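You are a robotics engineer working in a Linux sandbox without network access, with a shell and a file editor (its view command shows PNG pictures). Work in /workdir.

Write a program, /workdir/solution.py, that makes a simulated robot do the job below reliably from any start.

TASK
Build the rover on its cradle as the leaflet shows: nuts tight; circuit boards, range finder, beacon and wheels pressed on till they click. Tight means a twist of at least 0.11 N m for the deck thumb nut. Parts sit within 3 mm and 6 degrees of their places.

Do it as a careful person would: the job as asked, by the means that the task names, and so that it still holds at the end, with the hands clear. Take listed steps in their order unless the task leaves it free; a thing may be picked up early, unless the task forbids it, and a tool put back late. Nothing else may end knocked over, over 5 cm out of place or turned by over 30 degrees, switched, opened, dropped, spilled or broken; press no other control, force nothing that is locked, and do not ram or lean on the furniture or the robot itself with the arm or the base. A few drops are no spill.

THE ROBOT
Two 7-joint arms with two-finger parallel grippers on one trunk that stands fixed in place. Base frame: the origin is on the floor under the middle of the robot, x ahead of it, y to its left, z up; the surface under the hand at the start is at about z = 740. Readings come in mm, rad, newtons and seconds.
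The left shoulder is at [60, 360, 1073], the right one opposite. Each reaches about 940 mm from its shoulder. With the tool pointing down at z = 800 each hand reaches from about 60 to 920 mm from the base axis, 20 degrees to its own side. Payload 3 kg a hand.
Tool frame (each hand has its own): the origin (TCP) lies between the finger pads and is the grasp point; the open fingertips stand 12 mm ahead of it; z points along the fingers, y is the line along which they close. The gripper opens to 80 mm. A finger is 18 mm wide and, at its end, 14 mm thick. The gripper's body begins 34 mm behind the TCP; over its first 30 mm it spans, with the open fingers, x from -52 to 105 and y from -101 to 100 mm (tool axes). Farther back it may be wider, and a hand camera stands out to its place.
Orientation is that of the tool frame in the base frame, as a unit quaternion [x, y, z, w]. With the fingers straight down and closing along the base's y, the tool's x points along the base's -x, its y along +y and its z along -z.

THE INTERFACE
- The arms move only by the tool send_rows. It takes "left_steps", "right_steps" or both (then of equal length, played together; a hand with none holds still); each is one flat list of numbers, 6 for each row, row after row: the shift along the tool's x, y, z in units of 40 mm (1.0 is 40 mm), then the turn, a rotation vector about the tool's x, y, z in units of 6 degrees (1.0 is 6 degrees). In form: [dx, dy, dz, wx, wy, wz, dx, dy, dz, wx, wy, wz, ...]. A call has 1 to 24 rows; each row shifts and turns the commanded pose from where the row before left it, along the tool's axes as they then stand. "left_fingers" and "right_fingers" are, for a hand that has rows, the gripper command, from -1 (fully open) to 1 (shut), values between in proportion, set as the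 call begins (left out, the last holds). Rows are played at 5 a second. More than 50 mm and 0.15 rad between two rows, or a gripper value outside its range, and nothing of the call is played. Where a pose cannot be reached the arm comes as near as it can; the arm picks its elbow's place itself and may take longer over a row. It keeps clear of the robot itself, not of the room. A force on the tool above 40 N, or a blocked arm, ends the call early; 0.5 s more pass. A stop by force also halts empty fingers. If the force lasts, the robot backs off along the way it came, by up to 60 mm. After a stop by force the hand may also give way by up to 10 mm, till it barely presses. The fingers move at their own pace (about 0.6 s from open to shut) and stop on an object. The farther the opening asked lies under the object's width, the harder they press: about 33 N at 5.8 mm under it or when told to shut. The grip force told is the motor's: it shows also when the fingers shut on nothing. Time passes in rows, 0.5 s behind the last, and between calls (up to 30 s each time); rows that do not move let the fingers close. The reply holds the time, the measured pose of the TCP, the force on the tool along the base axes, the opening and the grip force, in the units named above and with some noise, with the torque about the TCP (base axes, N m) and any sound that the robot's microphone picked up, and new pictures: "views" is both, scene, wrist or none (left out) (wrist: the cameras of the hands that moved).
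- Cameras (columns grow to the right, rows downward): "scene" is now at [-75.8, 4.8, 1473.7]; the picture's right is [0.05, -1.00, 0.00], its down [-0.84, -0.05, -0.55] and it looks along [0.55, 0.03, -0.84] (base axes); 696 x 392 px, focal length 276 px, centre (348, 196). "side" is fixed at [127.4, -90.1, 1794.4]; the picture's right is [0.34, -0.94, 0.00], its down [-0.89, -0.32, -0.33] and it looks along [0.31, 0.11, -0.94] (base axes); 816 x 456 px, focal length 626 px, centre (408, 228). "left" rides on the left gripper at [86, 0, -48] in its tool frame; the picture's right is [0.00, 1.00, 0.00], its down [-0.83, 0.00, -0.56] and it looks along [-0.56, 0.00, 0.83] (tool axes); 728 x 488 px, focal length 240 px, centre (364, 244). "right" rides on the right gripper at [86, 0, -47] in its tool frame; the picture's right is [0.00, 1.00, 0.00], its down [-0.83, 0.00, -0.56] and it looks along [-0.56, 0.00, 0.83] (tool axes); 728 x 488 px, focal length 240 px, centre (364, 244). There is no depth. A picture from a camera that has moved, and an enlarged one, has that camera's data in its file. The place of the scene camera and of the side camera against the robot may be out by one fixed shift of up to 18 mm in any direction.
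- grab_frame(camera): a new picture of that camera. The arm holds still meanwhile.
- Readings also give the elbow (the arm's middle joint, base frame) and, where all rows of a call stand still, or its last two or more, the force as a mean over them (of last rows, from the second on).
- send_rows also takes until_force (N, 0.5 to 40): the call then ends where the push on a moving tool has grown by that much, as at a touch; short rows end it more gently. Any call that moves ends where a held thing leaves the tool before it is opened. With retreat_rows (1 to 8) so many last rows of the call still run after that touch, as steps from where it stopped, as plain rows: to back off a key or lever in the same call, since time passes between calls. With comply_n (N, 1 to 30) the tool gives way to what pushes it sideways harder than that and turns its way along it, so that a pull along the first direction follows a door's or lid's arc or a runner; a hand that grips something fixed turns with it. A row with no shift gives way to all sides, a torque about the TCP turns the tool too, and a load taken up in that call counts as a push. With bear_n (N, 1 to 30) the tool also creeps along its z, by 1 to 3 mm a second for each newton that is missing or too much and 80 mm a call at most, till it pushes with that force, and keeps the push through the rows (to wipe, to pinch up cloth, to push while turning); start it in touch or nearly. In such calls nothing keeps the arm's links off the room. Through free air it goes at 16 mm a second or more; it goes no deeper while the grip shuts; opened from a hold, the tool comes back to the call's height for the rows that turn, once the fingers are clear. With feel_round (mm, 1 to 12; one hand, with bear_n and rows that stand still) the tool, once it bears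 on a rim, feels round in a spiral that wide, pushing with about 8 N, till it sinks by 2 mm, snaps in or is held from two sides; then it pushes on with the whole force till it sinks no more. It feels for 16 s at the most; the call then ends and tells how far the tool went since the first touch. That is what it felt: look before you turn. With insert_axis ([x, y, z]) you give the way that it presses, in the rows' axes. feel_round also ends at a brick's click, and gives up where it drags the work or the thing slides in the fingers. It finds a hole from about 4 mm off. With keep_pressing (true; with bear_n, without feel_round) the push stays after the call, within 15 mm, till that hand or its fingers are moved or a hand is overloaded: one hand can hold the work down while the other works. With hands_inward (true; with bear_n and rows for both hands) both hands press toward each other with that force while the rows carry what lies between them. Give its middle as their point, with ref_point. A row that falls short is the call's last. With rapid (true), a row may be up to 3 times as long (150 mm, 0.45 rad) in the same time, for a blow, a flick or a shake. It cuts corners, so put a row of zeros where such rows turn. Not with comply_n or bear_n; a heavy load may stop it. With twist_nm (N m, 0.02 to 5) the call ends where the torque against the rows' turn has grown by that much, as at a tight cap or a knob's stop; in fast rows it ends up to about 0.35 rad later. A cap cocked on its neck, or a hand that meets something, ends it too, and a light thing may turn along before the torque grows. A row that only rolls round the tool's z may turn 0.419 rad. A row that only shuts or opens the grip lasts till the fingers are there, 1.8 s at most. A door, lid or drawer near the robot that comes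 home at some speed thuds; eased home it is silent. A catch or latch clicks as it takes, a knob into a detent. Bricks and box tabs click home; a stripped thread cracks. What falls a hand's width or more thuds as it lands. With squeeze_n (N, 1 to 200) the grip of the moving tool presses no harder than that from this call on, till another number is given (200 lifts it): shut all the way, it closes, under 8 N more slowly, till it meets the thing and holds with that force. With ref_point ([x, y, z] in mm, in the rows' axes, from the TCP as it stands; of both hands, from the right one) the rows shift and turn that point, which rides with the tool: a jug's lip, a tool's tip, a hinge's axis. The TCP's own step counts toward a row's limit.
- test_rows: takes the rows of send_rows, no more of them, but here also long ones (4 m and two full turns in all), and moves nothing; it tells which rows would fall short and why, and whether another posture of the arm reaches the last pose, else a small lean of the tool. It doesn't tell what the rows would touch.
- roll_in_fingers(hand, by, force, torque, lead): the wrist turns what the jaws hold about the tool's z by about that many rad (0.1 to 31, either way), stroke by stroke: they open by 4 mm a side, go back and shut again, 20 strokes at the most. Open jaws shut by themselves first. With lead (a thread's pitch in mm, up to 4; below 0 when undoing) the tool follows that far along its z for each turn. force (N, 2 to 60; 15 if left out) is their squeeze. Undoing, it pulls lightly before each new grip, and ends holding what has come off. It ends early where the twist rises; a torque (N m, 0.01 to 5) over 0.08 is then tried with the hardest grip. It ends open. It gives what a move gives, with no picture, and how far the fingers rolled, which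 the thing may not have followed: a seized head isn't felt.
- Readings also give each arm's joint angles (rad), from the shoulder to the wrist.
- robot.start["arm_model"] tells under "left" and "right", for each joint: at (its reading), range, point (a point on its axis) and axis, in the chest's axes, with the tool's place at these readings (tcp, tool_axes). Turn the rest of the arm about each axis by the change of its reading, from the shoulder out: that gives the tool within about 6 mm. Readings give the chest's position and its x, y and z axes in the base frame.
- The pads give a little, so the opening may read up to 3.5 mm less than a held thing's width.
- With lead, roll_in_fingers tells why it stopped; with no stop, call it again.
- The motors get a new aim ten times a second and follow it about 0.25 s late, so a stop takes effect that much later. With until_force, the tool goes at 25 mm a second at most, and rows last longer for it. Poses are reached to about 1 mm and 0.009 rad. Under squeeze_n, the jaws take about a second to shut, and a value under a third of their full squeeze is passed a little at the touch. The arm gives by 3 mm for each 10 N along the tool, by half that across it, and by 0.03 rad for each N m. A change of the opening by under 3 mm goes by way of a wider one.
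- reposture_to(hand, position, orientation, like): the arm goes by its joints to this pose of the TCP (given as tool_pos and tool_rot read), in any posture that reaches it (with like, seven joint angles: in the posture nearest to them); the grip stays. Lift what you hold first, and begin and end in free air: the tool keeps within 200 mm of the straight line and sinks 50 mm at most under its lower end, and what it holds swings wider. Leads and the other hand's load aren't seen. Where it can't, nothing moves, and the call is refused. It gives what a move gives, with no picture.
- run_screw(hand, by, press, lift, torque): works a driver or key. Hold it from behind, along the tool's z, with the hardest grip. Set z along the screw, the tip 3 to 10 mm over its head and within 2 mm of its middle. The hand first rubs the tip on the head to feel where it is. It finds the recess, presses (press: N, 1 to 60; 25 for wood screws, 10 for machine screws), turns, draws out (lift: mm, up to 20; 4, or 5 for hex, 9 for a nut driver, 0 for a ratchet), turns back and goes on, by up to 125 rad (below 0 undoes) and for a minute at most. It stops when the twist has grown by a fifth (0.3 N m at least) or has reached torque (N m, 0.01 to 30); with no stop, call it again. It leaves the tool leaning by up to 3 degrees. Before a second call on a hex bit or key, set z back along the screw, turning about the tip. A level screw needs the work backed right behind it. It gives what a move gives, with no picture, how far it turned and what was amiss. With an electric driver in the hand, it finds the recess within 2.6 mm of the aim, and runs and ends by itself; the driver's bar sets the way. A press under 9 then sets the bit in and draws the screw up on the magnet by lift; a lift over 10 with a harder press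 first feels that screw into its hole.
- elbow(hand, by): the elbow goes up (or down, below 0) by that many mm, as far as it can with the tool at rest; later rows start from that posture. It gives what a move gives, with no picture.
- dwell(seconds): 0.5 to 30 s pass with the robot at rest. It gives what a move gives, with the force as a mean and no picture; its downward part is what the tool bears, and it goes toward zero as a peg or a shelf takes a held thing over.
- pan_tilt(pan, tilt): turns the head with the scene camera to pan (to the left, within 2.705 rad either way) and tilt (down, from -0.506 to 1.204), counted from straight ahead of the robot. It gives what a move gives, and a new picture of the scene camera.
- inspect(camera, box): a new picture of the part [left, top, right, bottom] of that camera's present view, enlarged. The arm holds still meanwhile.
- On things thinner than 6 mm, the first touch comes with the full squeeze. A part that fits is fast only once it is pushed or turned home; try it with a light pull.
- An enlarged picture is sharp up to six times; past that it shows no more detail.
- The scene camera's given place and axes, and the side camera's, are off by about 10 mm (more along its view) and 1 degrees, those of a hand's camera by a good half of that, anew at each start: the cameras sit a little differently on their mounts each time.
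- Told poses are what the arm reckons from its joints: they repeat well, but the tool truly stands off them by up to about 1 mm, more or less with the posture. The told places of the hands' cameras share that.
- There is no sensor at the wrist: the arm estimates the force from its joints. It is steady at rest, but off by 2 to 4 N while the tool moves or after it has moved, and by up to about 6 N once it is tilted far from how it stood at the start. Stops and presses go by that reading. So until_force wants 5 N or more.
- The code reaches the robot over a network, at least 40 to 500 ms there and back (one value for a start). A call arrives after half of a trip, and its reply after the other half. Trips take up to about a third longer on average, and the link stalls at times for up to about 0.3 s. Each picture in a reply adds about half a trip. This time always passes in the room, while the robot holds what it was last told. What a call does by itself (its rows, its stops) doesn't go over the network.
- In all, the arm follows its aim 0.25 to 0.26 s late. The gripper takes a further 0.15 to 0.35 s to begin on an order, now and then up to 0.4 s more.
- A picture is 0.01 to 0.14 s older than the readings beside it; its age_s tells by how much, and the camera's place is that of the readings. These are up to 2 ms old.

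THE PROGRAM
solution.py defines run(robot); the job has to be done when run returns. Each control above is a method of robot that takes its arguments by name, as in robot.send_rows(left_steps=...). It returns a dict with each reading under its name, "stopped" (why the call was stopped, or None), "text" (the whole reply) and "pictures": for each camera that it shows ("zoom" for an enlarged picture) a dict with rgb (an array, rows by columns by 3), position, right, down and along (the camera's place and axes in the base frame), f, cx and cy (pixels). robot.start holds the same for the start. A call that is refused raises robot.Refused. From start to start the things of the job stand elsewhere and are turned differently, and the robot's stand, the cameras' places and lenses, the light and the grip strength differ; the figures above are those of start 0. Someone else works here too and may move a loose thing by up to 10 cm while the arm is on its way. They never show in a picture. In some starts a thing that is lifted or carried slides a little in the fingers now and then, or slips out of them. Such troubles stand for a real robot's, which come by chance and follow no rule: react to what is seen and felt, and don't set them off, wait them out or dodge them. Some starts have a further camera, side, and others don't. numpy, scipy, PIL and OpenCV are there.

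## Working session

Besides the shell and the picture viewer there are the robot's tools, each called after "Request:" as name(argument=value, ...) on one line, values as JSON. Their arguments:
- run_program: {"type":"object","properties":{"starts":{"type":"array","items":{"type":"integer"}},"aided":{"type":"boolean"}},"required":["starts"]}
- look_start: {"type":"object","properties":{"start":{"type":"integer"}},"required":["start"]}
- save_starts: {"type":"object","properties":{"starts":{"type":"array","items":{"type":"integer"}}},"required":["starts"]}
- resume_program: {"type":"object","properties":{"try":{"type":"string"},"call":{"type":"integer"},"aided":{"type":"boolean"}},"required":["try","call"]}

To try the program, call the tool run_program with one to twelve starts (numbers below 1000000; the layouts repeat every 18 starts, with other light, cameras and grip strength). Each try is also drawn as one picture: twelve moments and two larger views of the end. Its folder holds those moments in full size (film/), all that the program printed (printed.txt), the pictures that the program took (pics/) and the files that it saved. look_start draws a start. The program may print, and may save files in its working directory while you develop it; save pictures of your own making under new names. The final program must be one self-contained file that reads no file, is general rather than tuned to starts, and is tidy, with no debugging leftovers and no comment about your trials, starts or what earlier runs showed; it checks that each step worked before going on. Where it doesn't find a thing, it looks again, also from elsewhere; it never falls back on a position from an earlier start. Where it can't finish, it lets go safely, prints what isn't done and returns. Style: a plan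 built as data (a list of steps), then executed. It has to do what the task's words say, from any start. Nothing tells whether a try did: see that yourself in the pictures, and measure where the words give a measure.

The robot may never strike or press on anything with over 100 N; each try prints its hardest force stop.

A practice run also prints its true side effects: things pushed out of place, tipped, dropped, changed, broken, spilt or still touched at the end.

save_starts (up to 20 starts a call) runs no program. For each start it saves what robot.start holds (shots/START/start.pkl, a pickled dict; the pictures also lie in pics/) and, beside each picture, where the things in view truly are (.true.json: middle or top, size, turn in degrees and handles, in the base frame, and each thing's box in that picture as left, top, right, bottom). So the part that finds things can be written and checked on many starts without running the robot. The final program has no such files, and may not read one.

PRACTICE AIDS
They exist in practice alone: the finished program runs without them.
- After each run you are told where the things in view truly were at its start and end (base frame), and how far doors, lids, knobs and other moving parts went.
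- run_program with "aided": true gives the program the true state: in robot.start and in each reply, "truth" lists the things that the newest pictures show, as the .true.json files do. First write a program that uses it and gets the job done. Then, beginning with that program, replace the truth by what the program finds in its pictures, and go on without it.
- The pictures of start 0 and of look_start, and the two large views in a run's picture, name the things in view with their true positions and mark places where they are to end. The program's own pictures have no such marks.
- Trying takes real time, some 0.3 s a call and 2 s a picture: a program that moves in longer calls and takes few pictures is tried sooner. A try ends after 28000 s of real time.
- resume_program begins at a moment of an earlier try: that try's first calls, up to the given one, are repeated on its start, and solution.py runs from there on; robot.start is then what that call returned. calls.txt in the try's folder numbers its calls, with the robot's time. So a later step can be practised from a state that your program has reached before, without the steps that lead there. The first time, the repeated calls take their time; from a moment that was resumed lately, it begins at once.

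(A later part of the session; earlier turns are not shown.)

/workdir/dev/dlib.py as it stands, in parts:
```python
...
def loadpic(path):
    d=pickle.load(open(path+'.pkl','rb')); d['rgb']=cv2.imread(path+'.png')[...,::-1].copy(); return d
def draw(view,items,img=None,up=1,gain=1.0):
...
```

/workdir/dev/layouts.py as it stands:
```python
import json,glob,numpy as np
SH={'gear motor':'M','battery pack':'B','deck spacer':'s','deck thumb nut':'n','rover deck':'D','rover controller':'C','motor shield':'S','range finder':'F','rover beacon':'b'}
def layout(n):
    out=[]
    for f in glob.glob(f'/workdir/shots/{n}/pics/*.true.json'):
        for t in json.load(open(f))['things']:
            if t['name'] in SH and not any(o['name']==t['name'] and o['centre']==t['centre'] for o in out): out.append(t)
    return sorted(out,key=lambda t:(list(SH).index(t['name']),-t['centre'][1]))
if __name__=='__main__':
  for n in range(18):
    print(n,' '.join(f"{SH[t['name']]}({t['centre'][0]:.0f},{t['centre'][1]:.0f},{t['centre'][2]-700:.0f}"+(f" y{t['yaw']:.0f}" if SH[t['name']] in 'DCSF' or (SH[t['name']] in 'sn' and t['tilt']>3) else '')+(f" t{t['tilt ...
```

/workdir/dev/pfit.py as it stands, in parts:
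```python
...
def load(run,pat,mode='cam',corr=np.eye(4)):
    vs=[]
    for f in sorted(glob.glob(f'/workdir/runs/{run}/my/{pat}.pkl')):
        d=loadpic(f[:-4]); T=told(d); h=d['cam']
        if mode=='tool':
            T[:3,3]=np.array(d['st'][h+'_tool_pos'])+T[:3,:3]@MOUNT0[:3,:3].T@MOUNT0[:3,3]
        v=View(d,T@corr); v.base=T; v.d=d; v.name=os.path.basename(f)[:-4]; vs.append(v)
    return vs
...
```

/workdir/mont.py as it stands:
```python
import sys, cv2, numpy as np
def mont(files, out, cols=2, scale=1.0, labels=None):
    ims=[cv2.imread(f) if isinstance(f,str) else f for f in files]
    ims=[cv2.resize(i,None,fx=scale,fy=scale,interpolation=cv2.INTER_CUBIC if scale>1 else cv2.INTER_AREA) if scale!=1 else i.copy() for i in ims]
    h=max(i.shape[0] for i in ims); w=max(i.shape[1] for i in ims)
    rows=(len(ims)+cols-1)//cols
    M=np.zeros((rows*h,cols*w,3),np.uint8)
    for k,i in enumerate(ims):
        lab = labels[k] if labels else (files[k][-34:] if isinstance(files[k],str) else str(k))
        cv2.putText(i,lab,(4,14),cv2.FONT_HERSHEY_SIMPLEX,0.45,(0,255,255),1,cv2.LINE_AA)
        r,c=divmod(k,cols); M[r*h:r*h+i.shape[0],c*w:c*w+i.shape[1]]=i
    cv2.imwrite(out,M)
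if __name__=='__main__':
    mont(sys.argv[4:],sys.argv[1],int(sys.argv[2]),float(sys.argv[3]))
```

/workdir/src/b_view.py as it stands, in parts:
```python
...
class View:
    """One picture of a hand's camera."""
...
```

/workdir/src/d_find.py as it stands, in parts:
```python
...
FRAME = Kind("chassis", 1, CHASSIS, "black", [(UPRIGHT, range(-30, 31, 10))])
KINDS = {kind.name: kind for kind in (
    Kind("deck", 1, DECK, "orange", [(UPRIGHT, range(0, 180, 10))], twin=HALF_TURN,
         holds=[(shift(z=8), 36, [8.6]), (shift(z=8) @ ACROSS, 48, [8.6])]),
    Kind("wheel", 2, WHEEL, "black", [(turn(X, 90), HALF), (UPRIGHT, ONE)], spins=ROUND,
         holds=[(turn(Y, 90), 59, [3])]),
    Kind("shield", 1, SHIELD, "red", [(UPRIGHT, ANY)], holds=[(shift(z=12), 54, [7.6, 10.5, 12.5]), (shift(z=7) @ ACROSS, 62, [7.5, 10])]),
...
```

```bash
cd /workdir; cat dev/hook.py dev/dlib.py dev/build.sh dev/t_plan.py; cat runs/010_start9/log.txt | tail -120
```

```text
# ============================ DEV HOOK ============================
import os, pickle, time, traceback, json
np.set_printoptions(precision=2, suppress=True, linewidth=200)
CFG = json.load(open('/workdir/dev/cfg.json'))
_LOG = open('log.txt', 'w'); _N = [0]; _T0 = time.time(); _B = [None]
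def log(*a):
    print(*a, file=_LOG, flush=True)
def pstr(T): return f"{T[:3,3]} {Rotation.from_matrix(T[:3,:3]).as_euler('xyz',degrees=True).round(1)}"
def tstr(a, b):
    t = twist_between(a, b); return f"{t[:3]} {np.degrees(t[3:]).round(1)}"
_ROUTINE = ('clock', 'left', 'right', 'chest', 'head')
_call = Link.call
def call(self, control, **k):
    _N[0] += 1
    try: r = _call(self, control, **k)
    except Trouble as e:
        log(f'#{_N[0]} {control} REFUSED {e}'); raise
    if control in ('inspect', 'grab_frame'): return r
    h = k.get('hand') or ('left' if 'left_steps' in k else 'right')
    o = {a: (np.round(b, 2).tolist() if not isinstance(b, str) else b) for a, b in k.items() if not a.endswith('_steps') and a not in ('hand', 'like', 'orientation', 'position')}
    extra = [l for l in r['text'].split('\n') if l.strip() and not l.startswith(_ROUTINE)]
    n = len(k.get(h + '_steps', [])) // 6
    log(f"#{_N[0]} {r['clock']:.0f}s {control[:6]} {h[0]} {n or ''} {o or ''} -> {r[h+'_tool_pos']} F{r[h+'_contact_force']} w{r[h+'_gripper_width']} g{r[h+'_grasp_force']}", *extra, *([f"STOP<{r['stopped']}>"] if r['stopped'] else []),
        *[f'KEY {a}={b}' for a, b in r.items() if not a.startswith(_ROUTINE) and a not in ('text', 'stopped', 'pictures')])
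    return r
Link.call = call
_glide = Arm.glide
def glide(self, pose, *a, **k):
    r = _glide(self, pose, *a, **k); log('      miss', tstr(pose, self.pose)); return r
Arm.glide = glide
_alook = Arm.look
_VIEWS = []
def alook(self, *a, **k):
    v = _alook(self, *a, **k); v.n = _N[0]; v.drawn = {}; _VIEWS.append(v)
    os.makedirs('my', exist_ok=True)
    pickle.dump(dict(f=v.f, cx=v.centre[0] + .5, cy=v.centre[1] + .5, tool=v.tool, opening=v.opening, arm=self.name, mount=self.mount, light=self.light, scene=_dump_scene()), open(f'my/{v.n:04d}.pkl', 'wb'))
    cv2.imwrite(f'my/{v.n:04d}.png', v.rgb[..., ::-1], [cv2.IMWRITE_PNG_COMPRESSION, 1])
    return v
Arm.look = alook
def _flush():
    for v in _VIEWS: pickle.dump(v.drawn, open(f'my/{v.n:04d}.fit', 'wb'))
    _VIEWS.clear()
def _key(t):
    for n, x in _B[0].scene.rover.items():
        if x is t: return n
    return t.kind.name
_refit = Scene.refit
def refit(self, views, thing, *a, **k):
    p = thing.pose; s = _refit(self, views, thing, *a, **k)
    log(f'   refit {_key(thing)} v{[v.n for v in views]} s={s:.2f} d={tstr(p, thing.pose)}')
    for v in views: v.drawn[_key(thing)] = (thing.kind.name, thing.pose)
    return s
Scene.refit = refit
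_rr = Scene.refit_rover
def rr(self, views, *a, **k):
    p = self.rover['chassis'].pose; s = _rr(self, views, *a, **k)
    log(f"   rover v{[v.n for v in views]} s={s:.2f} d={tstr(p, self.rover['chassis'].pose)} at {pstr(self.rover['chassis'].pose)}")
    for v in views:
        for n, t in self.rover.items(): v.drawn[n] = (t.kind.name, t.pose)
    return s
Scene.refit_rover = rr
_spot = Scene.spot
def spot(self, views, kind, *a, **k):
    f = _spot(self, views, kind, *a, **k)
    log(f'   spot {kind.name} v{[v.n for v in views][:2]}', *[f'| {m:.2f} {pstr(p)}' for m, p in f])
    for v in views:
        for i, (m, p) in enumerate(f): v.drawn[f'{kind.name}{i}'] = (kind.name, p)
    return f
Scene.spot = spot
_plan = Builder.plan
def plan(self, step, thing):
    t = time.process_time(); m = _plan(self, step, thing)
    if not m: log('   plan NONE', thing.kind.name, pstr(thing.pose)); return m
    log(f'   plan {m.arm.name} {thing.kind.name} direct={m.direct} w={m.width} take {pstr(m.start @ m.grip)} leave {pstr(m.goal @ m.grip)} q={m.goal_joints} {time.process_time()-t:.1f}s')
    return m
Builder.plan = plan
_short = Builder.short
def short(self, step):
    s = _short(self, step); log(f'   short {s:.2f} off {tstr(self.tool_at(step, s), self.move.arm.pose)}'); return s
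Builder.short = short
_tinit = Trouble.__init__
def tinit(self, *a):
    log('   !! TROUBLE', *a); _tinit(self, *a)
Trouble.__init__ = tinit
def _dump_scene():
    s = _B[0] and _B[0].scene
    return s and dict(bench=s.bench, leaflet=s.leaflet, rover={n: (t.kind.name, t.pose) for n, t in s.rover.items()}, loose=[(t.kind.name, t.pose) for t in s.loose])
def _load_scene(d):
    s = Scene(d['bench']); s.leaflet = d['leaflet']; K = dict(KINDS, chassis=FRAME)
    s.rover = {n: Thing(K[k], p) for n, (k, p) in d['rover'].items()}; s.loose = [Thing(K[k], p) for k, p in d['loose']]
    return s
_fit_part = Builder.fit_part
def fit_part(self, step):
    if step.name in self.scene.rover: return
    _flush()
    log(f'=== {step.name} after call {_N[0]} real {time.time()-_T0:.0f}s cpu {time.process_time():.0f}s')
    st = dict(self.link.readings); st['pictures'] = {a.name: a.lens for a in self.arms}
    pickle.dump(dict(scene=_dump_scene(), start=st, arms=[(a.mount, a.light) for a in self.arms]), open(f'state_{_N[0]}.pkl', 'wb'))
    if step.name == CFG.get('stop'): raise SystemError('stop')
    _fit_part(self, step)
    if step.name in self.scene.rover:
        p = self.scene.rover[step.name].pose; log('   SEATED', tstr(step.kind.aligned(self.seat(step), p), p))
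Builder.fit_part = fit_part
_binit = Builder.__init__
def binit(self, robot):
    _B[0] = self
    if robot.start['clock'] < 1: return _binit(self, robot)
    d = pickle.load(open(f"/workdir/runs/{CFG['try']}/state_{CFG['call']}.pkl", 'rb')); _N[0] = CFG['call']
    now = dict(robot.start); robot.start = d['start']; _binit(self, robot)
    self.link.readings.update({k: v for k, v in now.items() if k != 'pictures'})
    self.scene = _load_scene(d['scene'])
    for a, (m, l) in zip(self.arms, d['arms']): a.mount, a.light = m, l
    self.find_bench = lambda: None
    first = self.survey
    def survey(*a, **k): self.survey = first
    self.survey = survey
Builder.__init__ = binit
_run = run
def run(robot):
    try: _run(robot)
    except Exception as e:
        log(traceback.format_exc()); print('EXC', repr(e), 'call', _N[0])
    _flush(); log(f'=== end real {time.time()-_T0:.0f}s cpu {time.process_time():.0f}s')
import os,sys,pickle,glob,json,time
os.environ['OMP_NUM_THREADS']='1'; os.environ['OPENBLAS_NUM_THREADS']='1'
sys.path.insert(0,'/workdir')
from mont import mont
for f in sorted(glob.glob('/workdir/src/[a-z]_*.py')): exec(compile(open(f).read(),f,'exec'))
np.set_printoptions(precision=2,suppress=True,linewidth=200)
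def told(d): 
    return frame(d['position'],Rotation.from_matrix(np.array([d['right'],d['down'],d['along']]).T).as_matrix())
def loadpic(path):
    d=pickle.load(open(path+'.pkl','rb')); d['rgb']=cv2.imread(path+'.png')[...,::-1].copy(); return d
def draw(view,items,img=None,up=1,gain=1.0):
    img=(view.rgb[...,::-1].astype(np.float32)*gain).clip(0,255).astype(np.uint8) if img is None else img
    if up!=1: img=cv2.resize(img,None,fx=up,fy=up,interpolation=cv2.INTER_CUBIC)
    img=np.ascontiguousarray(img)
    for shape,pose in items:
        e=Edges(view,shape,pose,1)
        if not e.count: continue
        w=e.terms(pose,.25)[1]
        for p,k in zip(view.project(moved(pose,e.points)),w):
            q=(p+.5)*up-.5
            img[int(round(q[1])),int(round(q[0]))]=(0,255,0) if k>.4 else (255,0,255)
    return img

def pstr(T): return f"{T[:3,3]} {Rotation.from_matrix(T[:3,:3]).as_euler('xyz',degrees=True)}"
def loadview(path,mount=MOUNT,**k):
    d=loadpic(path); v=View(d,d['tool'],mount,d['opening'],**k); v.name=path; return v
RUNS=sorted(glob.glob('/workdir/runs/008_*'),key=lambda p:int(p.split('start')[-1]))
exec(open('/workdir/dev/layouts.py').read().split("if __name__")[0])
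def truth_chassis(r):
    L=layout(int(r.split('start')[-1])%18); m=[t['centre'] for t in L if t['name']=='gear motor']
    return shift(round((m[0][0]+49)/10)*10,round((m[0][1]+m[1][1])/20)*10,775.8)
def mounts(): return pickle.load(open('/workdir/dev/mounts.pkl','rb'))
GROUND=np.dstack([lattice(np.arange(-225,200,5.),np.arange(-600,600,5.)),np.full((240,85),-32.)]).reshape(-1,3)
def colourmap(v):
    cols=np.array([(90,150,200),(130,110,80),(0,0,0),(0,230,255),(0,120,255),(0,0,220),(0,200,0),(255,60,0),(255,255,255),(170,170,170)],np.float32)
    t=v.table[:,:10]; c=cols[t.argmax(1)]; w=t.max(1,keepdims=True).clip(0,.7)/.7
    return (c*w+(1-w)*np.array([255,0,255])).astype(np.uint8)[v.codes]
#!/bin/bash
# usage: build.sh [final | JSON]
cd /workdir
if [ "$1" = final ]; then cat src/[a-z]_*.py > solution.py; else echo "${1:-{\}}" > dev/cfg.json; cat src/[a-z]_*.py dev/hook.py > solution.py; fi
python3 -m py_compile solution.py && rm -rf __pycache__
exec(open('/workdir/dev/dlib.py').read())
L=pickle.load(open('dev/labels.pkl','rb'))
CODE=dict(D='deck',W='wheel',S='shield',B='battery',C='controller',M='motor',b='beacon',F='finder',n='nut',s='spacer')
class R: pass
ims=[]
def diag(b,th):
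    kind=th.kind; rel=Relief(b.scene,[th]); out=[]
    for hold,w,ds in kind.holds:
        for flip,lean,d in itertools.product((UPRIGHT,HALF_TURN),LEANS,ds):
            T=th.pose@kind.spins@hold@flip@turn(Y,180+lean)@shift(z=-d); T=T[np.isfinite(slant(T))]
            if not len(T): continue
            f=rel.headroom(carried(T,finger_points(w,w+PICK_SPARE)),1)[0]; h=rel.headroom(carried(T,HAND_POINTS),6)[0]
            out+=[(min(a-.6,(c-4)/3),a,c,lean,d,w,t) for a,c,t in zip(f,h,T)]
    out.sort(key=lambda o:-o[0])
    for o in out[:2]: print('      f %.1f h %.1f lean %d d %.1f w %d'%o[1:6],pstr(o[6]),[round(a.solve(o[6])[1][0],1) for a in b.arms])
    i,j=(th.centre[:2]-rel.corner).astype(int); im=((Relief(b.scene).layers[1][i-130:i+130,j-130:j+130]-735)*3).clip(0,255).astype(np.uint8); im=cv2.applyColorMap(im,cv2.COLORMAP_TURBO)
    for p in moved(out[0][6],np.vstack([finger_points(out[0][5]+10),HAND_POINTS[HAND_POINTS[:,2]>-60]])): cv2.circle(im,(int(p[1]-rel.corner[1]-j+130),int(p[0]-rel.corner[0]-i+130)),0,(255,255,255))
    im=np.ascontiguousarray(im[::-1,::-1]); cv2.putText(im,f'{k} {kind.name}',(0,12),0,.5,(255,255,255)); cv2.imwrite(f'v/diag_{k}_{kind.name}.png',im)
for k in sys.argv[1:]:
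    r=f'/workdir/runs/008_start{k}'; rb=R(); rb.start=pickle.load(open('shots/0/start.pkl','rb')); b=Builder(rb)
    C=truth_chassis(r); b.scene=sc=Scene(C); sc.leaflet=fit([(loadview(f'{r}/my/home_{a}',mounts()[r,a]),LEAFLET) for a in('left','right')],sc.leaflet,doubt(20,.5,.1,3),40)[0]
    sc.loose=[Thing(KINDS[CODE[c]],p) for c,p,t in L[r]]+[Thing(KINDS['wheel'],C@shift(60,150*s,2)@turn(X,90)) for s in SIDES]
    print('start',k,C[:3,3])
    for st in PLAN:
        th=[t for t in sc.loose if t.kind is st.kind]
        if not th: print('  missing',st.name); sc.rover[st.name]=Thing(st.kind,b.seat(st)); continue
        th=min(th,key=lambda t:np.linalg.norm(t.centre-b.seat(st)[:3,3]))
        for i in range(3):
            t0=time.time()
            try: th,m=b.choose(st); d=m.direct
            except Trouble as e: print('  FAIL',st.name,e,pstr(th.pose)); diag(b,th); break
            a,c=m.start@m.grip,m.goal@m.grip
            if len(sys.argv)==2 or not d or tilt(c)>14 or time.time()-t0>3: print(f'  {st.name:18} {th.kind.name} {m.arm.name[0]} {d} w{m.width} take {a[:3,3].round()} t{tilt(a):.0f} leave {c[:3,3].round()} t{tilt(c):.0f} cam {np.degrees(np.arctan2(c[1,0],c[0,0])):.0f} {time.time()-t0:.1f}s')
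            th.pose=m.goal
            if st.kind.slack and 5<tilt(th.pose)<25: th.pose=shift(*th.pose[:2,3],C[2,3]+BOARD_TOP)
            if d: break
        th=th if th.kind is st.kind else [t for t in sc.loose if t.kind is st.kind][0]; th.pose=b.seat(st); sc.loose.remove(th); sc.rover[st.name]=th
#65 89s send_r l 1  -> [615.3, -10.3, 808.2] F[-0.6, -0.3, 0.5] w18.4 g22.0
      miss [ 0.22  0.15 -0.51] [-0.1  0.   0.5]
#66 90s send_r l 1  -> [615.1, -10.2, 806.4] F[-0.5, -0.8, 0.2] w18.4 g21.7
      miss [ 0.02  0.24 -0.31] [-0.1  0.1 -0. ]
#67 92s send_r l 6 {'until_force': 8} -> [615.4, -10.5, 797.7] F[-1.8, -0.1, 4.4] w18.4 g21.8
      miss [ 0.31 -0.13  2.49] [ 0.2  0.2 -0.2]
   short -0.50 off [ 0.32 -0.11 -0.02] [ 0.2  0.2 -0.2]
   short -0.50 off [ 0.32 -0.11 -0.02] [ 0.2  0.2 -0.2]
#68 93s send_r l 1 {'left_fingers': 0.4} -> [615.4, -10.5, 797.7] F[-1.0, -0.6, 0.3] w24.5 g0.1
#69 94s send_r l 2  -> [615.4, -10.6, 840.2] F[-0.3, -1.3, -0.7] w24.5 g0.1
      miss [ 0.    0.53 -2.5 ] [0. 0. 0.]
   rover v[70] s=0.68 d=[ 0.24 -0.08 -0.13] [-0.1  0.1 -0. ] at [579.88 -50.32 775.48] [0.2 0.  0. ]
   refit chassis v[70] s=0.69 d=[ 0.02 -0.01  0.02] [ 0.  0. -0.]
   refit motor v[70] s=0.57 d=[ 0.03  0.01 -0.1 ] [-0.2  0.2 -0.1]
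   SEATED [ 0.02  0.04 -0.37] [ 0.1  0.2 -0.2]
=== right motor after call 70 real 182s cpu 22s
   plan right motor direct=True w=19.0 take [ 537.3  -198.32  774.64] [ 178.9   -4.  -179.3] leave [615.43 -90.42 799.31] [ 179.8   -0.1 -180. ] q=[0.45 0.62 0.   1.95 0.01 0.58 0.45] 0.1s
#71 98s repost l   -> [400.2, 400.2, 1180.0] F[0.3, -0.9, 1.3] w24.5 g0.0
#72 100s repost r   -> [537.0, -199.9, 884.2] F[-2.7, 1.1, -0.6] w42.6 g0.1
#73 101s send_r r 1 {'right_fingers': -1.0} -> [536.8, -200.3, 884.3] F[-3.3, 0.8, -1.1] w79.6 g0.0
   spot motor v[74] | 0.40 [ 530.63 -198.69  758.47] [179.4   1.    0.1]
   plan right motor direct=True w=19.0 take [ 535.63 -198.68  769.57] [-180.     0.  -179.9] leave [615.42 -90.41 796.71] [ 179.8   -0.1 -180. ] q=[0.45 0.62 0.   1.95 0.01 0.57 0.45] 0.1s
#75 103s send_r r 3 {'right_fingers': -0.07} -> [535.5, -199.3, 810.0] F[-2.6, 0.6, 1.1] w42.6 g0.1
      miss [-0.13 -0.62  0.43] [ 0.1  0.3 -0.3]
   refit motor v[74, 76] s=0.49 d=[ 0.25 -0.01 -1.11] [-0.6  0.6 -0.1]
#77 104s send_r r 1 {'right_fingers': 0.35} -> [536.1, -198.1, 791.9] F[-2.9, 1.9, -1.4] w25.6 g0.1
      miss [0.22 0.6  0.33] [-0.  -0.1 -0.2]
#78 106s send_r r 1 {'until_force': 8} -> [536.1, -198.7, 769.1] F[-4.6, 0.3, -0.7] w25.6 g0.1
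      miss [ 0.22 -0.   -0.47] [-0.  -0.2  0.4]
#79 107s send_r r 1 {'right_fingers': 1.0} -> [536.1, -198.7, 769.0] F[-4.5, 0.5, -1.0] w18.4 g21.1
#80 108s send_r r 3  -> [535.7, -199.2, 829.1] F[-2.2, -0.5, -1.1] w18.4 g22.1
      miss [-0.4 -0.5  0.1] [-0.   0.1 -0. ]
#81 110s repost r   -> [615.5, -90.0, 853.3] F[-3.7, 1.0, -1.3] w18.4 g21.8
#82 110s send_r r 1  -> [615.5, -91.4, 843.2] F[-4.4, 1.3, 0.7] w18.4 g22.3
      miss [-0.15 -0.8   0.07] [ 0.1 -0.1 -0.5]
   refit motor v[83] s=0.46 d=[ 0.49  0.05 -1.24] [-0.2  0.4 -0.3]
   rover v[83] s=0.65 d=[-0.17 -0.19 -0.37] [-0.1  0.2 -0. ] at [579.73 -50.52 775.13] [ 0.1  0.2 -0. ]
   refit chassis v[83] s=0.67 d=[-0.03 -0.02 -0.08] [-0.1  0.   0. ]
#84 112s send_r r 2  -> [615.4, -89.7, 810.3] F[-3.0, 1.0, -1.8] w18.4 g21.9
      miss [ 0.36  0.89 -0.69] [ 0.  -0.1  0.1]
   refit motor v[85] s=0.46 d=[ 0.06 -0.02 -0.05] [0. 0. 0.]
   rover v[83, 85] s=0.62 d=[0.06 0.27 0.01] [ 0.1 -0.1  0. ] at [579.76 -50.28 775.06] [0.1 0.2 0. ]
   refit chassis v[83, 85] s=0.65 d=[ 0.   -0.02  0.01] [0.  0.1 0.1]
#86 113s send_r r 1  -> [614.6, -91.1, 808.3] F[-3.4, 1.3, -1.9] w18.4 g22.1
      miss [-0.46 -0.76  0.8 ] [-0.1 -0.2  0.1]
#87 114s send_r r 1  -> [615.4, -90.2, 805.3] F[-3.1, 1.2, -1.8] w18.4 g22.0
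      miss [ 0.35  0.14 -0.2 ] [0.  0.3 0. ]
#88 115s send_r r 6 {'until_force': 8} -> [615.6, -90.4, 796.9] F[-2.5, 0.1, 4.3] w18.4 g22.0
      miss [ 0.6  -0.09  2.9 ] [0.4 0.  0. ]
   short -0.09 off [ 0.58 -0.08 -0.01] [0.4 0.  0. ]
   short -0.09 off [ 0.58 -0.08 -0.01] [0.4 0.  0. ]
#89 117s send_r r 1 {'right_fingers': 0.4} -> [615.6, -90.4, 797.0] F[-2.7, 1.5, -1.0] w24.5 g0.0
#90 118s send_r r 2  -> [614.5, -90.5, 838.5] F[-3.7, 0.7, -0.6] w24.5 g0.0
      miss [-1.1   0.44 -3.5 ] [0. 0. 0.]
   rover v[91] s=0.65 d=[-0.13 -0.15  0.1 ] [-0.1  0.1 -0.1] at [579.63 -50.44 775.17] [ 0.1  0.3 -0. ]
   refit chassis v[91] s=0.69 d=[-0.02 -0.04  0.01] [0.  0.  0.1]
   refit motor v[91] s=0.50 d=[-1.02 -0.03  0.64] [-0.8  0.4  0.2]
   SEATED [-0.29  0.16  0.48] [-0.4  0.3  0.3]
=== rear left spacer after call 91 real 222s cpu 24s
   plan left spacer direct=True w=11 take [620.21  64.91 776.35] [180.    0.   53.2] leave [655.72 -10.44 802.81] [-179.8    0.3   15.1] q=[ 0.56  0.82  0.    1.55  0.    0.78 -2.32] 0.9s
#92 122s repost r   -> [399.5, -400.6, 1179.9] F[-1.0, 1.0, -0.6] w24.5 g0.0
#93 125s repost l   -> [620.3, 64.4, 885.9] F[0.7, -0.6, 0.3] w24.5 g0.0
#94 126s send_r l 1 {'left_fingers': -1.0} -> [620.4, 64.7, 886.2] F[0.6, -0.3, 0.3] w80.0 g0.1
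   spot spacer v[95] | 0.35 [621.61  66.06 759.8 ] [0.5 0.7 1.4]
   plan left spacer direct=True w=11 take [621.61  66.06 776.8 ] [180.    0.   61.4] leave [655.72 -10.44 802.81] [-179.8    0.3   15.1] q=[ 0.56  0.82  0.    1.55  0.    0.78 -2.32] 0.8s
#96 129s send_r l 3 {'left_fingers': 0.12} -> [621.0, 66.8, 816.6] F[-0.5, -1.5, 0.2] w35.5 g0.0
      miss [-0.61  0.74 -0.2 ] [-0.1  0.1  0.3]
   refit spacer v[95, 97] s=0.45 d=[0.15 0.19 0.56] [0.4 0.8 1.7]
#98 130s send_r l 1 {'left_fingers': 0.55} -> [621.9, 66.0, 800.0] F[-0.2, -1.1, 1.4] w18.4 g0.0
      miss [ 0.14 -0.26  0.64] [-0.1  0.1 -0.2]
#99 132s send_r l 1 {'until_force': 8} -> [622.2, 66.0, 777.5] F[-0.1, 0.3, -0.3] w18.4 g0.0
      miss [ 0.44 -0.26  0.14] [-0.1  0.1 -0.2]
#100 133s send_r l 1 {'left_fingers': 1.0} -> [622.1, 66.3, 777.3] F[0.1, 0.3, 1.0] w10.4 g22.2
#101 134s send_r l 3  -> [622.0, 66.3, 837.0] F[-0.6, -0.9, -0.5] w10.4 g21.7
      miss [-0.07 -0.02 -0.3 ] [ 0.   0.2 -0.1]
#102 136s repost l   -> [655.7, -11.2, 883.6] F[-0.6, -0.5, -0.1] w10.4 g21.7
#103 137s send_r l 1  -> [656.3, -9.9, 873.6] F[-0.6, -0.1, 1.9] w10.4 g21.6
      miss [ 0.16  0.65 -0.15] [ 0.1  0.1 -0. ]
   refit spacer v[104] s=0.39 d=[1.48 0.4  0.21] [ 0.2  0.7 -0. ]
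   rover v[104] s=0.57 d=[ 0.1   0.3  -0.17] [ 0.1 -0.3 -0.1] at [579.71 -50.18 775.01] [0.2 0.1 0. ]
   refit chassis v[104] s=0.64 d=[0.07 0.05 0.12] [-0.1 -0.1 -0. ]
#105 138s send_r l 2  -> [654.8, -10.9, 840.9] F[0.8, 0.0, -0.3] w10.4 g21.9
      miss [ 0.48 -0.31 -0.  ] [-0.1 -0.1 -0.1]
   refit spacer v[106] s=0.41 d=[1.06 0.19 0.95] [-0.   0.9 -0. ]
   rover v[104, 106] s=0.57 d=[0.31 0.02 0.19] [-0.  -0.2  0. ] at [580.09 -50.11 775.31] [ 0.1 -0.2  0. ]
   refit chassis v[104, 106] s=0.61 d=[0.02 0.03 0.17] [-0.1  0.1 -0. ]
#107 139s send_r l 1  -> [653.4, -11.0, 837.0] F[-0.1, 0.1, 1.1] w10.4 g22.3
      miss [ 0.18 -0.36  0.14] [-0.1 -0.2 -0.1]
#108 140s send_r l 1  -> [653.4, -10.2, 836.5] F[-0.2, -0.6, 3.6] w10.4 g21.9
      miss [0.17 0.43 1.64] [-0.1 -0.2 -0.1]
#109 142s send_r l 19 {'until_force': 8} -> [653.8, -10.3, 836.5] F[0.0, -0.1, 0.9] w10.4 g21.9 stopped in row 4 (left hand): the force on the tool changed by as much as was asked; the commanded pose now lies on the row's line, as far along as the tool got STOP<stopped in row 4 (left hand): the force on the tool changed by as much as was asked; the commanded pose now lies on the row's line, as far along as the tool got> KEY stopped in row 4 (left hand)=the force on the tool changed by as much as was asked; the commanded pose now lies on the row's line, as far along as the tool got
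      miss [ 0.5   0.32 37.14] [-0.2  0.2 -0.1]
   short 34.13 off [0.57 0.33 0.01] [-0.2  0.2 -0.1]
#110 150s send_r l 5 {'bear_n': 10, 'insert_axis': [-0.04, -0.02, 1.0], 'feel_round': 3} -> [657.8, -8.5, 805.0] F[0.6, -1.2, 1.8] w10.4 g22.1 the left tool went since the first touch: [4.1, 2.1, -31.3] stopped in row 5 (left hand): it sank and bears again, or is held from two sides; the commanded pose is now the measured one STOP<stopped in row 5 (left hand): it sank and bears again, or is held from two sides; the commanded pose is now the measured one> KEY the left tool went since the first touch=[4.1, 2.1, -31.3] KEY stopped in row 5 (left hand)=it sank and bears again, or is held from two sides; the commanded pose is now the measured one
   short 2.51 off [4.51 2.12 0.13] [-0.6  2.7 -0.1]
#111 152s send_r l 1 {'left_fingers': 0.6} -> [657.7, -8.5, 804.9] F[0.9, -1.0, 0.6] w16.3 g0.0
#112 153s send_r l 2  -> [657.6, -8.2, 849.1] F[-0.9, -0.7, -1.2] w16.3 g0.1
      miss [ 0.   -0.07 -0.8 ] [0. 0. 0.]
   rover v[113] s=0.42 d=[0.27 1.28 0.96] [-0.   0.2  0.2] at [580.38 -48.8  776.45] [-0.   0.1  0.2]
   refit chassis v[113] s=0.44 d=[-0.11 -0.05 -0.07] [ 0.   0.1 -0.1]
   refit spacer v[113] s=0.48 d=[-3.07 -0.89 -1.78] [ 3.1 -8.7 -0.3]
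   !! TROUBLE the part is not home
Traceback (most recent call last):
  File "solution.py", line 1568, in run
    try: _run(robot)
         ~~~~^^^^^^^
  File "solution.py", line 1445, in run
    builder.fit_part(step)
    ~~~~~~~~~~~~~~~~^^^^^^
  File "solution.py", line 1548, in fit_part
    _fit_part(self, step)
    ~~~~~~~~~^^^^^^^^^^^^
  File "solution.py", line 1435, in fit_part
    return self.insert(step)
           ~~~~~~~~~~~^^^^^^
  File "solution.py", line 1411, in insert
    raise Trouble("the part is not home")
<run_path>.Trouble: the part is not home

=== end real 293s cpu 27s
```

```bash
cd /workdir; cat > dev/ov.py <<'EOF'
# usage: ov.py RUN n1 n2 ... [-r raw] [-g gain] [-s scale] [-c cols] -> v/ov.png
exec(open('/workdir/dev/dlib.py').read())
import argparse
ap=argparse.ArgumentParser(); ap.add_argument('run'); ap.add_argument('ns',nargs='+'); ap.add_argument('-r',action='store_true'); ap.add_argument('-g',type=float,default=1.5); ap.add_argument('-s',type=float,default=1.0); ap.add_argument('-c',type=int,default=2); ap.add_argument('-o',default='v/ov.png')
A=ap.parse_args()
def rundir(r): return sorted(glob.glob(f'/workdir/runs/{r}*'))[-1]
K=dict(KINDS,chassis=FRAME); ims=[]
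for n in A.ns:
    r=A.run
    if ':' in n: r,n=n.split(':')
    p=f'{rundir(r)}/my/{int(n):04d}'; d=loadpic(p); v=View(d,d['tool'],d['mount'],d['opening'])
    dr=pickle.load(open(p+'.fit','rb')) if os.path.exists(p+'.fit') else {}
    img=(255*(v.rgb[...,::-1]/255.)**(1/A.g)).astype(np.uint8)
    if not A.r:
        items=[(K[k].shape,T) for k,T in dr.values()]
        for it in items+v.hand[1:]:
            v.hiders=[x for x in v.hand+items if x is not it]; img=draw(v,[it],img)
    cv2.putText(img,str(n),(4,16),0,.6,(255,255,255)); ims.append(cv2.resize(img,None,fx=A.s,fy=A.s,interpolation=cv2.INTER_AREA) if A.s!=1 else img)
h,w=max(i.shape[0] for i in ims),max(i.shape[1] for i in ims); c=min(A.c,len(ims)); out=np.zeros((h*-(-len(ims)//c),w*c,3),np.uint8)
for k,i in enumerate(ims): out[k//c*h:k//c*h+i.shape[0],k%c*w:k%c*w+i.shape[1]]=i
cv2.imwrite(A.o,out)
EOF
python3 dev/ov.py 010 97 104 106 113
```

```text
(no output)
```

View /workdir/v/ov.png

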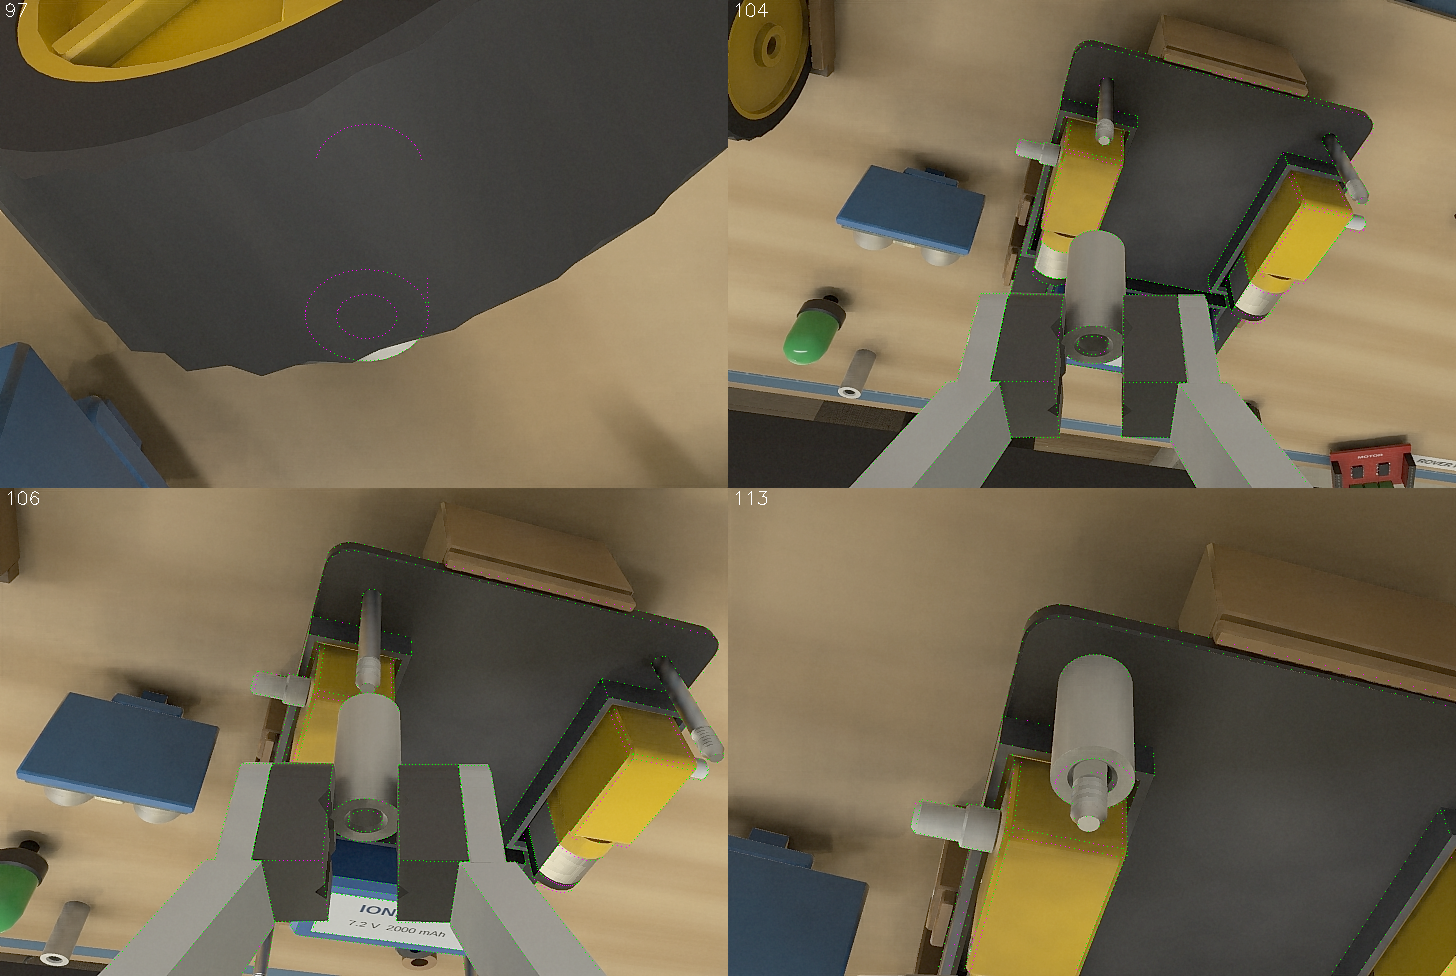

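```bash
cd /workdir; cat dev/pfit.py; sed -n 1,60p dev/m_parts.py; python3 - <<'EOF'
import json,glob
f=sorted(glob.glob('/workdir/shots/9/pics/*scene*.true.json') or glob.glob('/workdir/shots/0/pics/*.true.json'))
print(f)
d=json.load(open(f[0]))
for t in (d if isinstance(d,list) else d.get('things',d)): print(t)
EOF
```

```text
exec(open('/workdir/dev/dlib.py').read())
MOUNT0=frame((85.7,0,-47.5),Rotation.from_euler('xyz',(-34.2,0,90),degrees=True).as_matrix())
def edge_param(shape,pts):
    A=shape.ends[:,0]; D=shape.ends[:,1]-A; L=(D*D).sum(1)+1e-12
    t=(((pts[:,None]-A)*D).sum(2)/L).clip(0,1); d=np.linalg.norm(A+t[...,None]*D-pts[:,None],axis=2); i=d.argmin(1)
    return i,t[np.arange(len(pts)),i]
def on_edges(shape,i,t): return shape.ends[i,0]+t[:,None]*(shape.ends[i,1]-shape.ends[i,0])
def pfit(model,P,free,groups,sched=((3,1.5),(2,.8),(1,.4),(.6,.2),(.5,.15)),fit_mount=False,wobble=(.3,.001),tilt=1,pprior=2.):
    """groups: dict(views=[View with .base], pose=T, corr=4x4)"""
    P=dict(P); P0=dict(P); nf=len(free)
    for g in groups:
        g.setdefault('corr',np.eye(4)); g['pose0']=g['pose'].copy()
        for v in g['views']: v.w=np.zeros(6); v.sup=0
    off=nf
    for g in groups:
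        g['o']=off; off+=12
        for v in g['views']: v.o=off; off+=6
    for reach,spread in sched:
        S=Shape(model(P)); Sd=[Shape(model({**P,k:P[k]+.01})) for k in free]
        for g in groups:
            for v in g['views']:
                v.camera=nudged(v.base@g['corr'],v.w); v.e=Edges(v,S,g['pose'],reach)
                if v.e.count:
                    i,t=edge_param(S,v.e.points); b=on_edges(S,i,t); v.dp=np.stack([(on_edges(s,i,t)-b)/.01 for s in Sd],2) if nf else np.zeros((len(b),3,0))
        for it in range(6):
            H=np.zeros((off,off)); B=np.zeros(off)
            for j,k in enumerate(free): H[j,j]+=1/pprior**2; B[j]+=(P0[k]-P[k])/pprior**2
            for g in groups:
                o=g['o']; H[o:o+6,o:o+6]+=np.diag(1/np.array([50,50,50,tilt,tilt,1])**2)*(1e12 if g.get('fixed') else 1); tw=twist_between(g['pose'],g['pose0']); B[o+3:o+5]+=tw[3:5]/tilt**2*(not g.get('fixed'))
                if g.get('zfix'): H[o+2,o+2]+=1e4; B[o+2]+=1e4*tw[2]
                H[o+6:o+12,o+6:o+12]+=np.diag(1/np.array([10]*3+[.03]*3)**2)*(1 if fit_mount else 1e12); B[o+6:o+12]-=twist_between(np.eye(4),g['corr'])/np.array([10]*3+[.03]*3)**2*fit_mount
                for v in g['views']:
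                    pr=1/np.array([wobble[0]]*3+[wobble[1]]*3)**2; H[v.o:v.o+6,v.o:v.o+6]+=np.diag(pr); B[v.o:v.o+6]-=pr*v.w
                    if not v.e.count: continue
                    v.camera=nudged(v.base@g['corr'],v.w)
                    m,w,pts,d=v.e.terms(g['pose'],v.camera,spread)
                    Jc=-lever(pts,d,v.camera[:3,3]); R=v.camera[:3,:3]
                    J=np.c_[np.einsum('ni,nik->nk',d@g['pose'][:3,:3],v.dp),lever(pts,d,g['pose'][:3,3]),Jc[:,:3]@R,Jc[:,3:]@R,Jc]
                    ix=np.r_[np.arange(nf),o+np.arange(12),v.o+np.arange(6)]; w=w/(.3**2)
                    H[np.ix_(ix,ix)]+=J.T@(J*w[:,None]); B[ix]+=J.T@(w*m)
                    v.sup=(w*.09).mean(); v.rms=np.sqrt((w*m*m).sum()/w.sum())
            x=np.linalg.solve(H,B)
            for j,k in enumerate(free): P[k]+=x[j]
            for g in groups:
                o=g['o']; g['pose']=nudged(g['pose'],x[o:o+6]); g['corr']=g['corr']@nudged(np.eye(4),x[o+6:o+12])
                for v in g['views']:
                    v.w=v.w+x[v.o:v.o+6]
                    if v.e.count: v.e.points=v.e.points+v.dp@x[:nf]
    C=np.sqrt(np.diag(np.linalg.inv(H)))
    if nf: print(' '.join(f'{k}={P[k]:.2f}'+(f'(±{C[j]:.1f})' if C[j]>.1 else '') for j,k in enumerate(free)))
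    for g in groups:
        for v in g['views']: v.camera=nudged(v.base@g['corr'],v.w)
    return P
def load(run,pat,mode='cam',corr=np.eye(4)):
    vs=[]
    for f in sorted(glob.glob(f'/workdir/runs/{run}/my/{pat}.pkl')):
        d=loadpic(f[:-4]); T=told(d); h=d['cam']
        if mode=='tool':
            T[:3,3]=np.array(d['st'][h+'_tool_pos'])+T[:3,:3]@MOUNT0[:3,:3].T@MOUNT0[:3,3]
        v=View(d,T@corr); v.base=T; v.d=d; v.name=os.path.basename(f)[:-4]; vs.append(v)
    return vs
def pstr(T): return f"{T[:3,3]} {Rotation.from_matrix(T[:3,:3]).as_euler('xyz',degrees=True)}"
exec(open('/workdir/dev/pfit.py').read())
corr=pickle.load(open('/workdir/dev/corr.pkl','rb'))
def ortho(v,T,z,size,res=8,gain=1.5):
    """rectified picture of the plane z of frame T: x to the right, y up; with 5 mm grid"""
    n=int(size*res); u=(np.arange(n)-n/2+.5)/res
    pts=np.stack([*np.meshgrid(u,-u),np.full((n,n),z)],-1)
    img=(sample(v.rgb,v.project(moved(T,pts)))[...,::-1]*gain).clip(0,255).astype(np.uint8).copy()
    for k in np.arange(-100,101,5):
        if abs(k)>size/2: continue
        for j in np.arange(-100,101,5):
            if abs(j)>size/2: continue
            cv2.circle(img,(int(n/2+k*res),int(n/2-j*res)),2 if k%10==0 and j%10==0 else 1,(0,0,255) if k==0 or j==0 else (0,255,0),-1)
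    return img
def ring(material,c,ri,ro,z0,z1,n=12,ch=0,axis=2,ph=0):
    t=np.arange(n+1)*2*np.pi/n+ph; u=np.c_[np.cos(t),np.sin(t)]; out=[]
    for k in range(n):
        lv=[(ri,z0),(ri,z1)] if not ch else [(ri,z0),(ri,z1-ch[1]),(ri+ch[0],z1)]
        out.append(loft(material,[(np.add(c,[ro*u[k],ro*u[k+1],r*u[k+1],r*u[k]]),z) for r,z in lv],axis))
    return out
def flat_rod(material,x,r,w,zc):
    t=np.arcsin(min(w/r,.99)); a=np.r_[np.linspace(np.pi/2-t,np.pi/2+t,9),np.linspace(-np.pi/2-t,-np.pi/2+t,9)]
    o=np.c_[r*np.cos(a),zc+r*np.sin(a)]
    return loft(material,[(o,x[0]),(o,x[1])],0)
def motor(P):
    return [block('yellow',(P['g0'],P['g1']),(-P['w'],P['w']),(-P['h'],P['h']),radius=P['b'],bevel=P['b']*.9),
      flat_rod('yellow',(P['c1'],P['g0']+.5),P['cr'],P['cw'],0),flat_rod('metal',(P['k1'],P['c1']),P['kr'],P['kw'],0),flat_rod('black',(P['e'],P['k1']),P['kr'],P['kw'],0),
      rod('white',(0,P['sx']),[(P['w'],P['s0']),(P['sy'],P['s0'])],axis=1,sides=16),rod('white',(0,P['sx']),[(P['sy'],P['s1']),(P['se']-.8,P['s1']),(P['se'],P['s1']-.7)],axis=1,sides=16)]
PM=dict(g0=-4.5,g1=32.5,w=9.5,h=11,b=.8,c1=-12.5,cr=10.5,cw=8.2,k1=-28,kr=10,kw=7.7,e=-32.5,sx=21,s0=3.5,sy=15,s1=2.7,se=23.5)
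def deck(P):
    s=[block('orange',(-P['L'],P['L']),(-P['W'],P['W']),(-P['T'],0),radius=P['r'])]
    o=lambda i:np.array([(P['bx1']-i,P['by']-i),(P['bx0']+i,P['by']-i),(P['bx0']+i,i-P['by']),(P['bx1']-i,i-P['by'])])
    s.append(loft('black',[(o(0),0),(o(0),P['bh']-P['bc1']),(o(P['bc0']),P['bh'])],2))
    s+=ring('black',(P['rx'],0),P['ri'],P['ro'],0,P['rh'],16)
    s+=ring('black',(P['qx'],0),P['qi']*2**.5,P['qo']*2**.5,0,P['qh'],4,ph=np.pi/4)
    s+=[rod('black',(j*P['px'],k*P['py']),[(-.1,P['pr']),(0.02,P['pr'])],sides=16) for j in(-1,1) for k in(-1,1)]
    return s
PD=dict(L=88,W=53,T=3,r=6.5,bx0=-24,bx1=24,by=18,bh=10,bc0=1,bc1=1,rx=66,ri=4.5,ro=8,rh=8,qx=-67,qi=4.5,qo=8,qh=8,px=76,py=40,pr=3)
def controller(P):
    s=[block('metal',(-P['L'],P['L']),(-P['W'],P['W']),(0,P['T']),radius=.6),block('blue',(-P['l'],P['l']),(-P['w'],P['w']),(P['T'],P['t']))]
    s+=[block('black',(P['h0'],P['h1']),(k*P['hy0'],k*P['hy1']),(P['t'],P['hh'])) for k in(-1,1)]
    s+=[block('metal',(P['u0'],P['u1']),(P['uy0'],P['uy1']),(P['t'],P['uh'])),block('black',(P['j0'],P['j1']),(P['jy0'],P['jy1']),(P['t'],P['jh'])),block('black',(P['c0'],P['c1']),(P['cy0'],P['cy1']),(P['t'],P['ch']))]
    return s
PC=dict(L=35,W=28,T=7.5,l=34,w=27,t=9,h0=-28,h1=16,hy0=22,hy1=26,hh=18,u0=19,u1=35,uy0=3,uy1=15,uh=17,j0=21,j1=35,jy0=-17,jy1=-8,jh=16,c0=-16,c1=7,cy0=-8,cy1=0,ch=12)
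def battery(P):
    return [block('blue',(-P['W'],P['W']),(-P['L'],P['L']),(0,P['H']),radius=P['r'],bevel=P['b']),block('white',(P['x0'],P['x1']),(-P['y'],P['y']),(P['H']-.1,P['H']+.05))]
PB=dict(W=19,L=35,H=19,r=2.6,b=1.5,x0=-12,x1=12,y=28)
def show(model,P,G,out='a',gain=1.5,sel=slice(0,6),cols=2):
    S=Shape(model(P)); mont([draw(v,[(S,g['pose'])],gain=gain) for g in G for v in g['views']][sel],f'/workdir/v/{out}.png',cols)
    for g in G: print(pstr(g['pose']),np.array([v.sup for v in g['views']]))
SCH=((3,1.5),(2,.8),(1.5,.5),(1,.3),(.6,.15),(.5,.1))
def pocket(x,y,h,t,c):
    (x0,x1),(y0,y1)=sorted(x),sorted(y); out=[]
    def ring(i): return np.array([(x0+i,y0+i),(x1-i,y0+i),(x1-i,y1-i),(x0+i,y1-i)])
    for k in range(4):
        n=(k+1)%4
        out.append(loft('black',[([ring(0)[k],ring(0)[n],ring(i)[n],ring(i)[k]],z) for i,z in((t,0),(t,h-c[1]),(t-c[0],h))],2))
    return out
def chassis(P):
    s=[block('black',(-88,88),(-53,53),(-3.6,0),radius=6.5,bevel=.4)]
    s+=pocket((-59.5,-14.5),(-38.5,38.5),6,3,(1.1,2.5))
['/workdir/shots/9/pics/000_scene.true.json']
{'name': 'gear motor', 'centre': [531.0, 106.0, 759.0], 'size': [22.0, 65.0, 33.0], 'yaw': 86.0, 'tilt': 90, 'foot_top_z': [748.0, 770.0], 'box': [287, 191, 297, 211]}
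{'name': 'gear motor', 'centre': [532.0, -205.0, 759.0], 'size': [22.0, 65.0, 33.0], 'yaw': 94.0, 'tilt': 90, 'foot_top_z': [748.0, 770.0], 'box': [380, 183, 391, 202]}
{'name': 'battery pack', 'centre': [619.0, -285.0, 757.0], 'size': [70.0, 38.0, 19.0], 'yaw': 127.0, 'tilt': 0, 'foot_top_z': [748.0, 767.0], 'box': [394, 163, 415, 181]}
{'name': 'deck spacer', 'centre': [692.0, 87.0, 759.0], 'size': [11.0, 11.0, 22.0], 'yaw': -97.0, 'tilt': 0, 'foot_top_z': [748.0, 770.0]}
{'name': 'deck spacer', 'centre': [621.0, 65.0, 759.0], 'size': [11.0, 11.0, 22.0], 'yaw': -162.0, 'tilt': 0, 'foot_top_z': [748.0, 770.0]}
{'name': 'deck spacer', 'centre': [578.0, 323.0, 751.0], 'size': [11.0, 11.0, 22.0], 'yaw': -10.0, 'tilt': 0, 'foot_top_z': [740.0, 762.0]}
{'name': 'deck spacer', 'centre': [421.0, 74.0, 759.0], 'size': [11.0, 11.0, 22.0], 'yaw': -105.0, 'tilt': 0, 'foot_top_z': [748.0, 770.0]}
{'name': 'rover deck', 'centre': [590.0, 212.0, 764.0], 'size': [106.0, 176.0, 14.0], 'yaw': -90.0, 'tilt': 0, 'foot_top_z': [757.0, 771.0], 'box': [240, 170, 277, 213]}
{'name': 'deck thumb nut', 'centre': [447.0, -87.0, 754.0], 'size': [19.0, 19.0, 12.0], 'yaw': -49.0, 'tilt': 0, 'foot_top_z': [748.0, 760.0], 'box': [351, 214, 358, 221]}
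{'name': 'deck thumb nut', 'centre': [495.0, -360.0, 754.0], 'size': [19.0, 19.0, 12.0], 'yaw': -158.0, 'tilt': 0, 'foot_top_z': [748.0, 760.0], 'box': [433, 194, 439, 200]}
{'name': 'deck thumb nut', 'centre': [750.0, -297.0, 746.0], 'size': [19.0, 19.0, 12.0], 'yaw': -116.0, 'tilt': 0, 'foot_top_z': [740.0, 752.0]}
{'name': 'deck thumb nut', 'centre': [428.0, -164.0, 754.0], 'size': [19.0, 19.0, 12.0], 'yaw': 91.0, 'tilt': 0, 'foot_top_z': [748.0, 760.0], 'box': [377, 217, 384, 223]}
{'name': 'rover controller', 'centre': [425.0, -421.0, 754.0], 'size': [56.0, 70.0, 18.0], 'yaw': 28.0, 'tilt': 6, 'foot_top_z': [740.0, 768.0], 'box': [447, 202, 475, 226]}
{'name': 'motor shield', 'centre': [387.0, -280.0, 757.0], 'size': [54.0, 62.0, 18.0], 'yaw': -59.0, 'tilt': 0, 'foot_top_z': [748.0, 766.0], 'box': [407, 216, 435, 239]}
{'name': 'range finder', 'centre': [572.0, 46.0, 769.0], 'size': [48.0, 19.0, 41.0], 'yaw': -95.0, 'tilt': 0, 'foot_top_z': [748.0, 789.0], 'box': [302, 181, 317, 192]}
{'name': 'rover beacon', 'centre': [471.0, 92.0, 765.0], 'size': [22.0, 22.0, 35.0], 'yaw': 96.0, 'tilt': 0, 'foot_top_z': [748.0, 783.0], 'box': [292, 210, 300, 219]}
```

```bash
cd /workdir; python3 - <<'EOF'
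import cv2,numpy as np
a=cv2.imread('runs/010_start9/my/0113.png')[100:380,170:470]; b=cv2.imread('runs/010_start9/my/0106.png')[90:370,220:520]
g=lambda i:(255*(i/255.)**(1/1.4)).astype(np.uint8)
cv2.imwrite('v/t.png',np.hstack([cv2.resize(g(i),None,fx=2.5,fy=2.5,interpolation=cv2.INTER_CUBIC) for i in (a,b)]))
EOF
```

```text
(no output)
```

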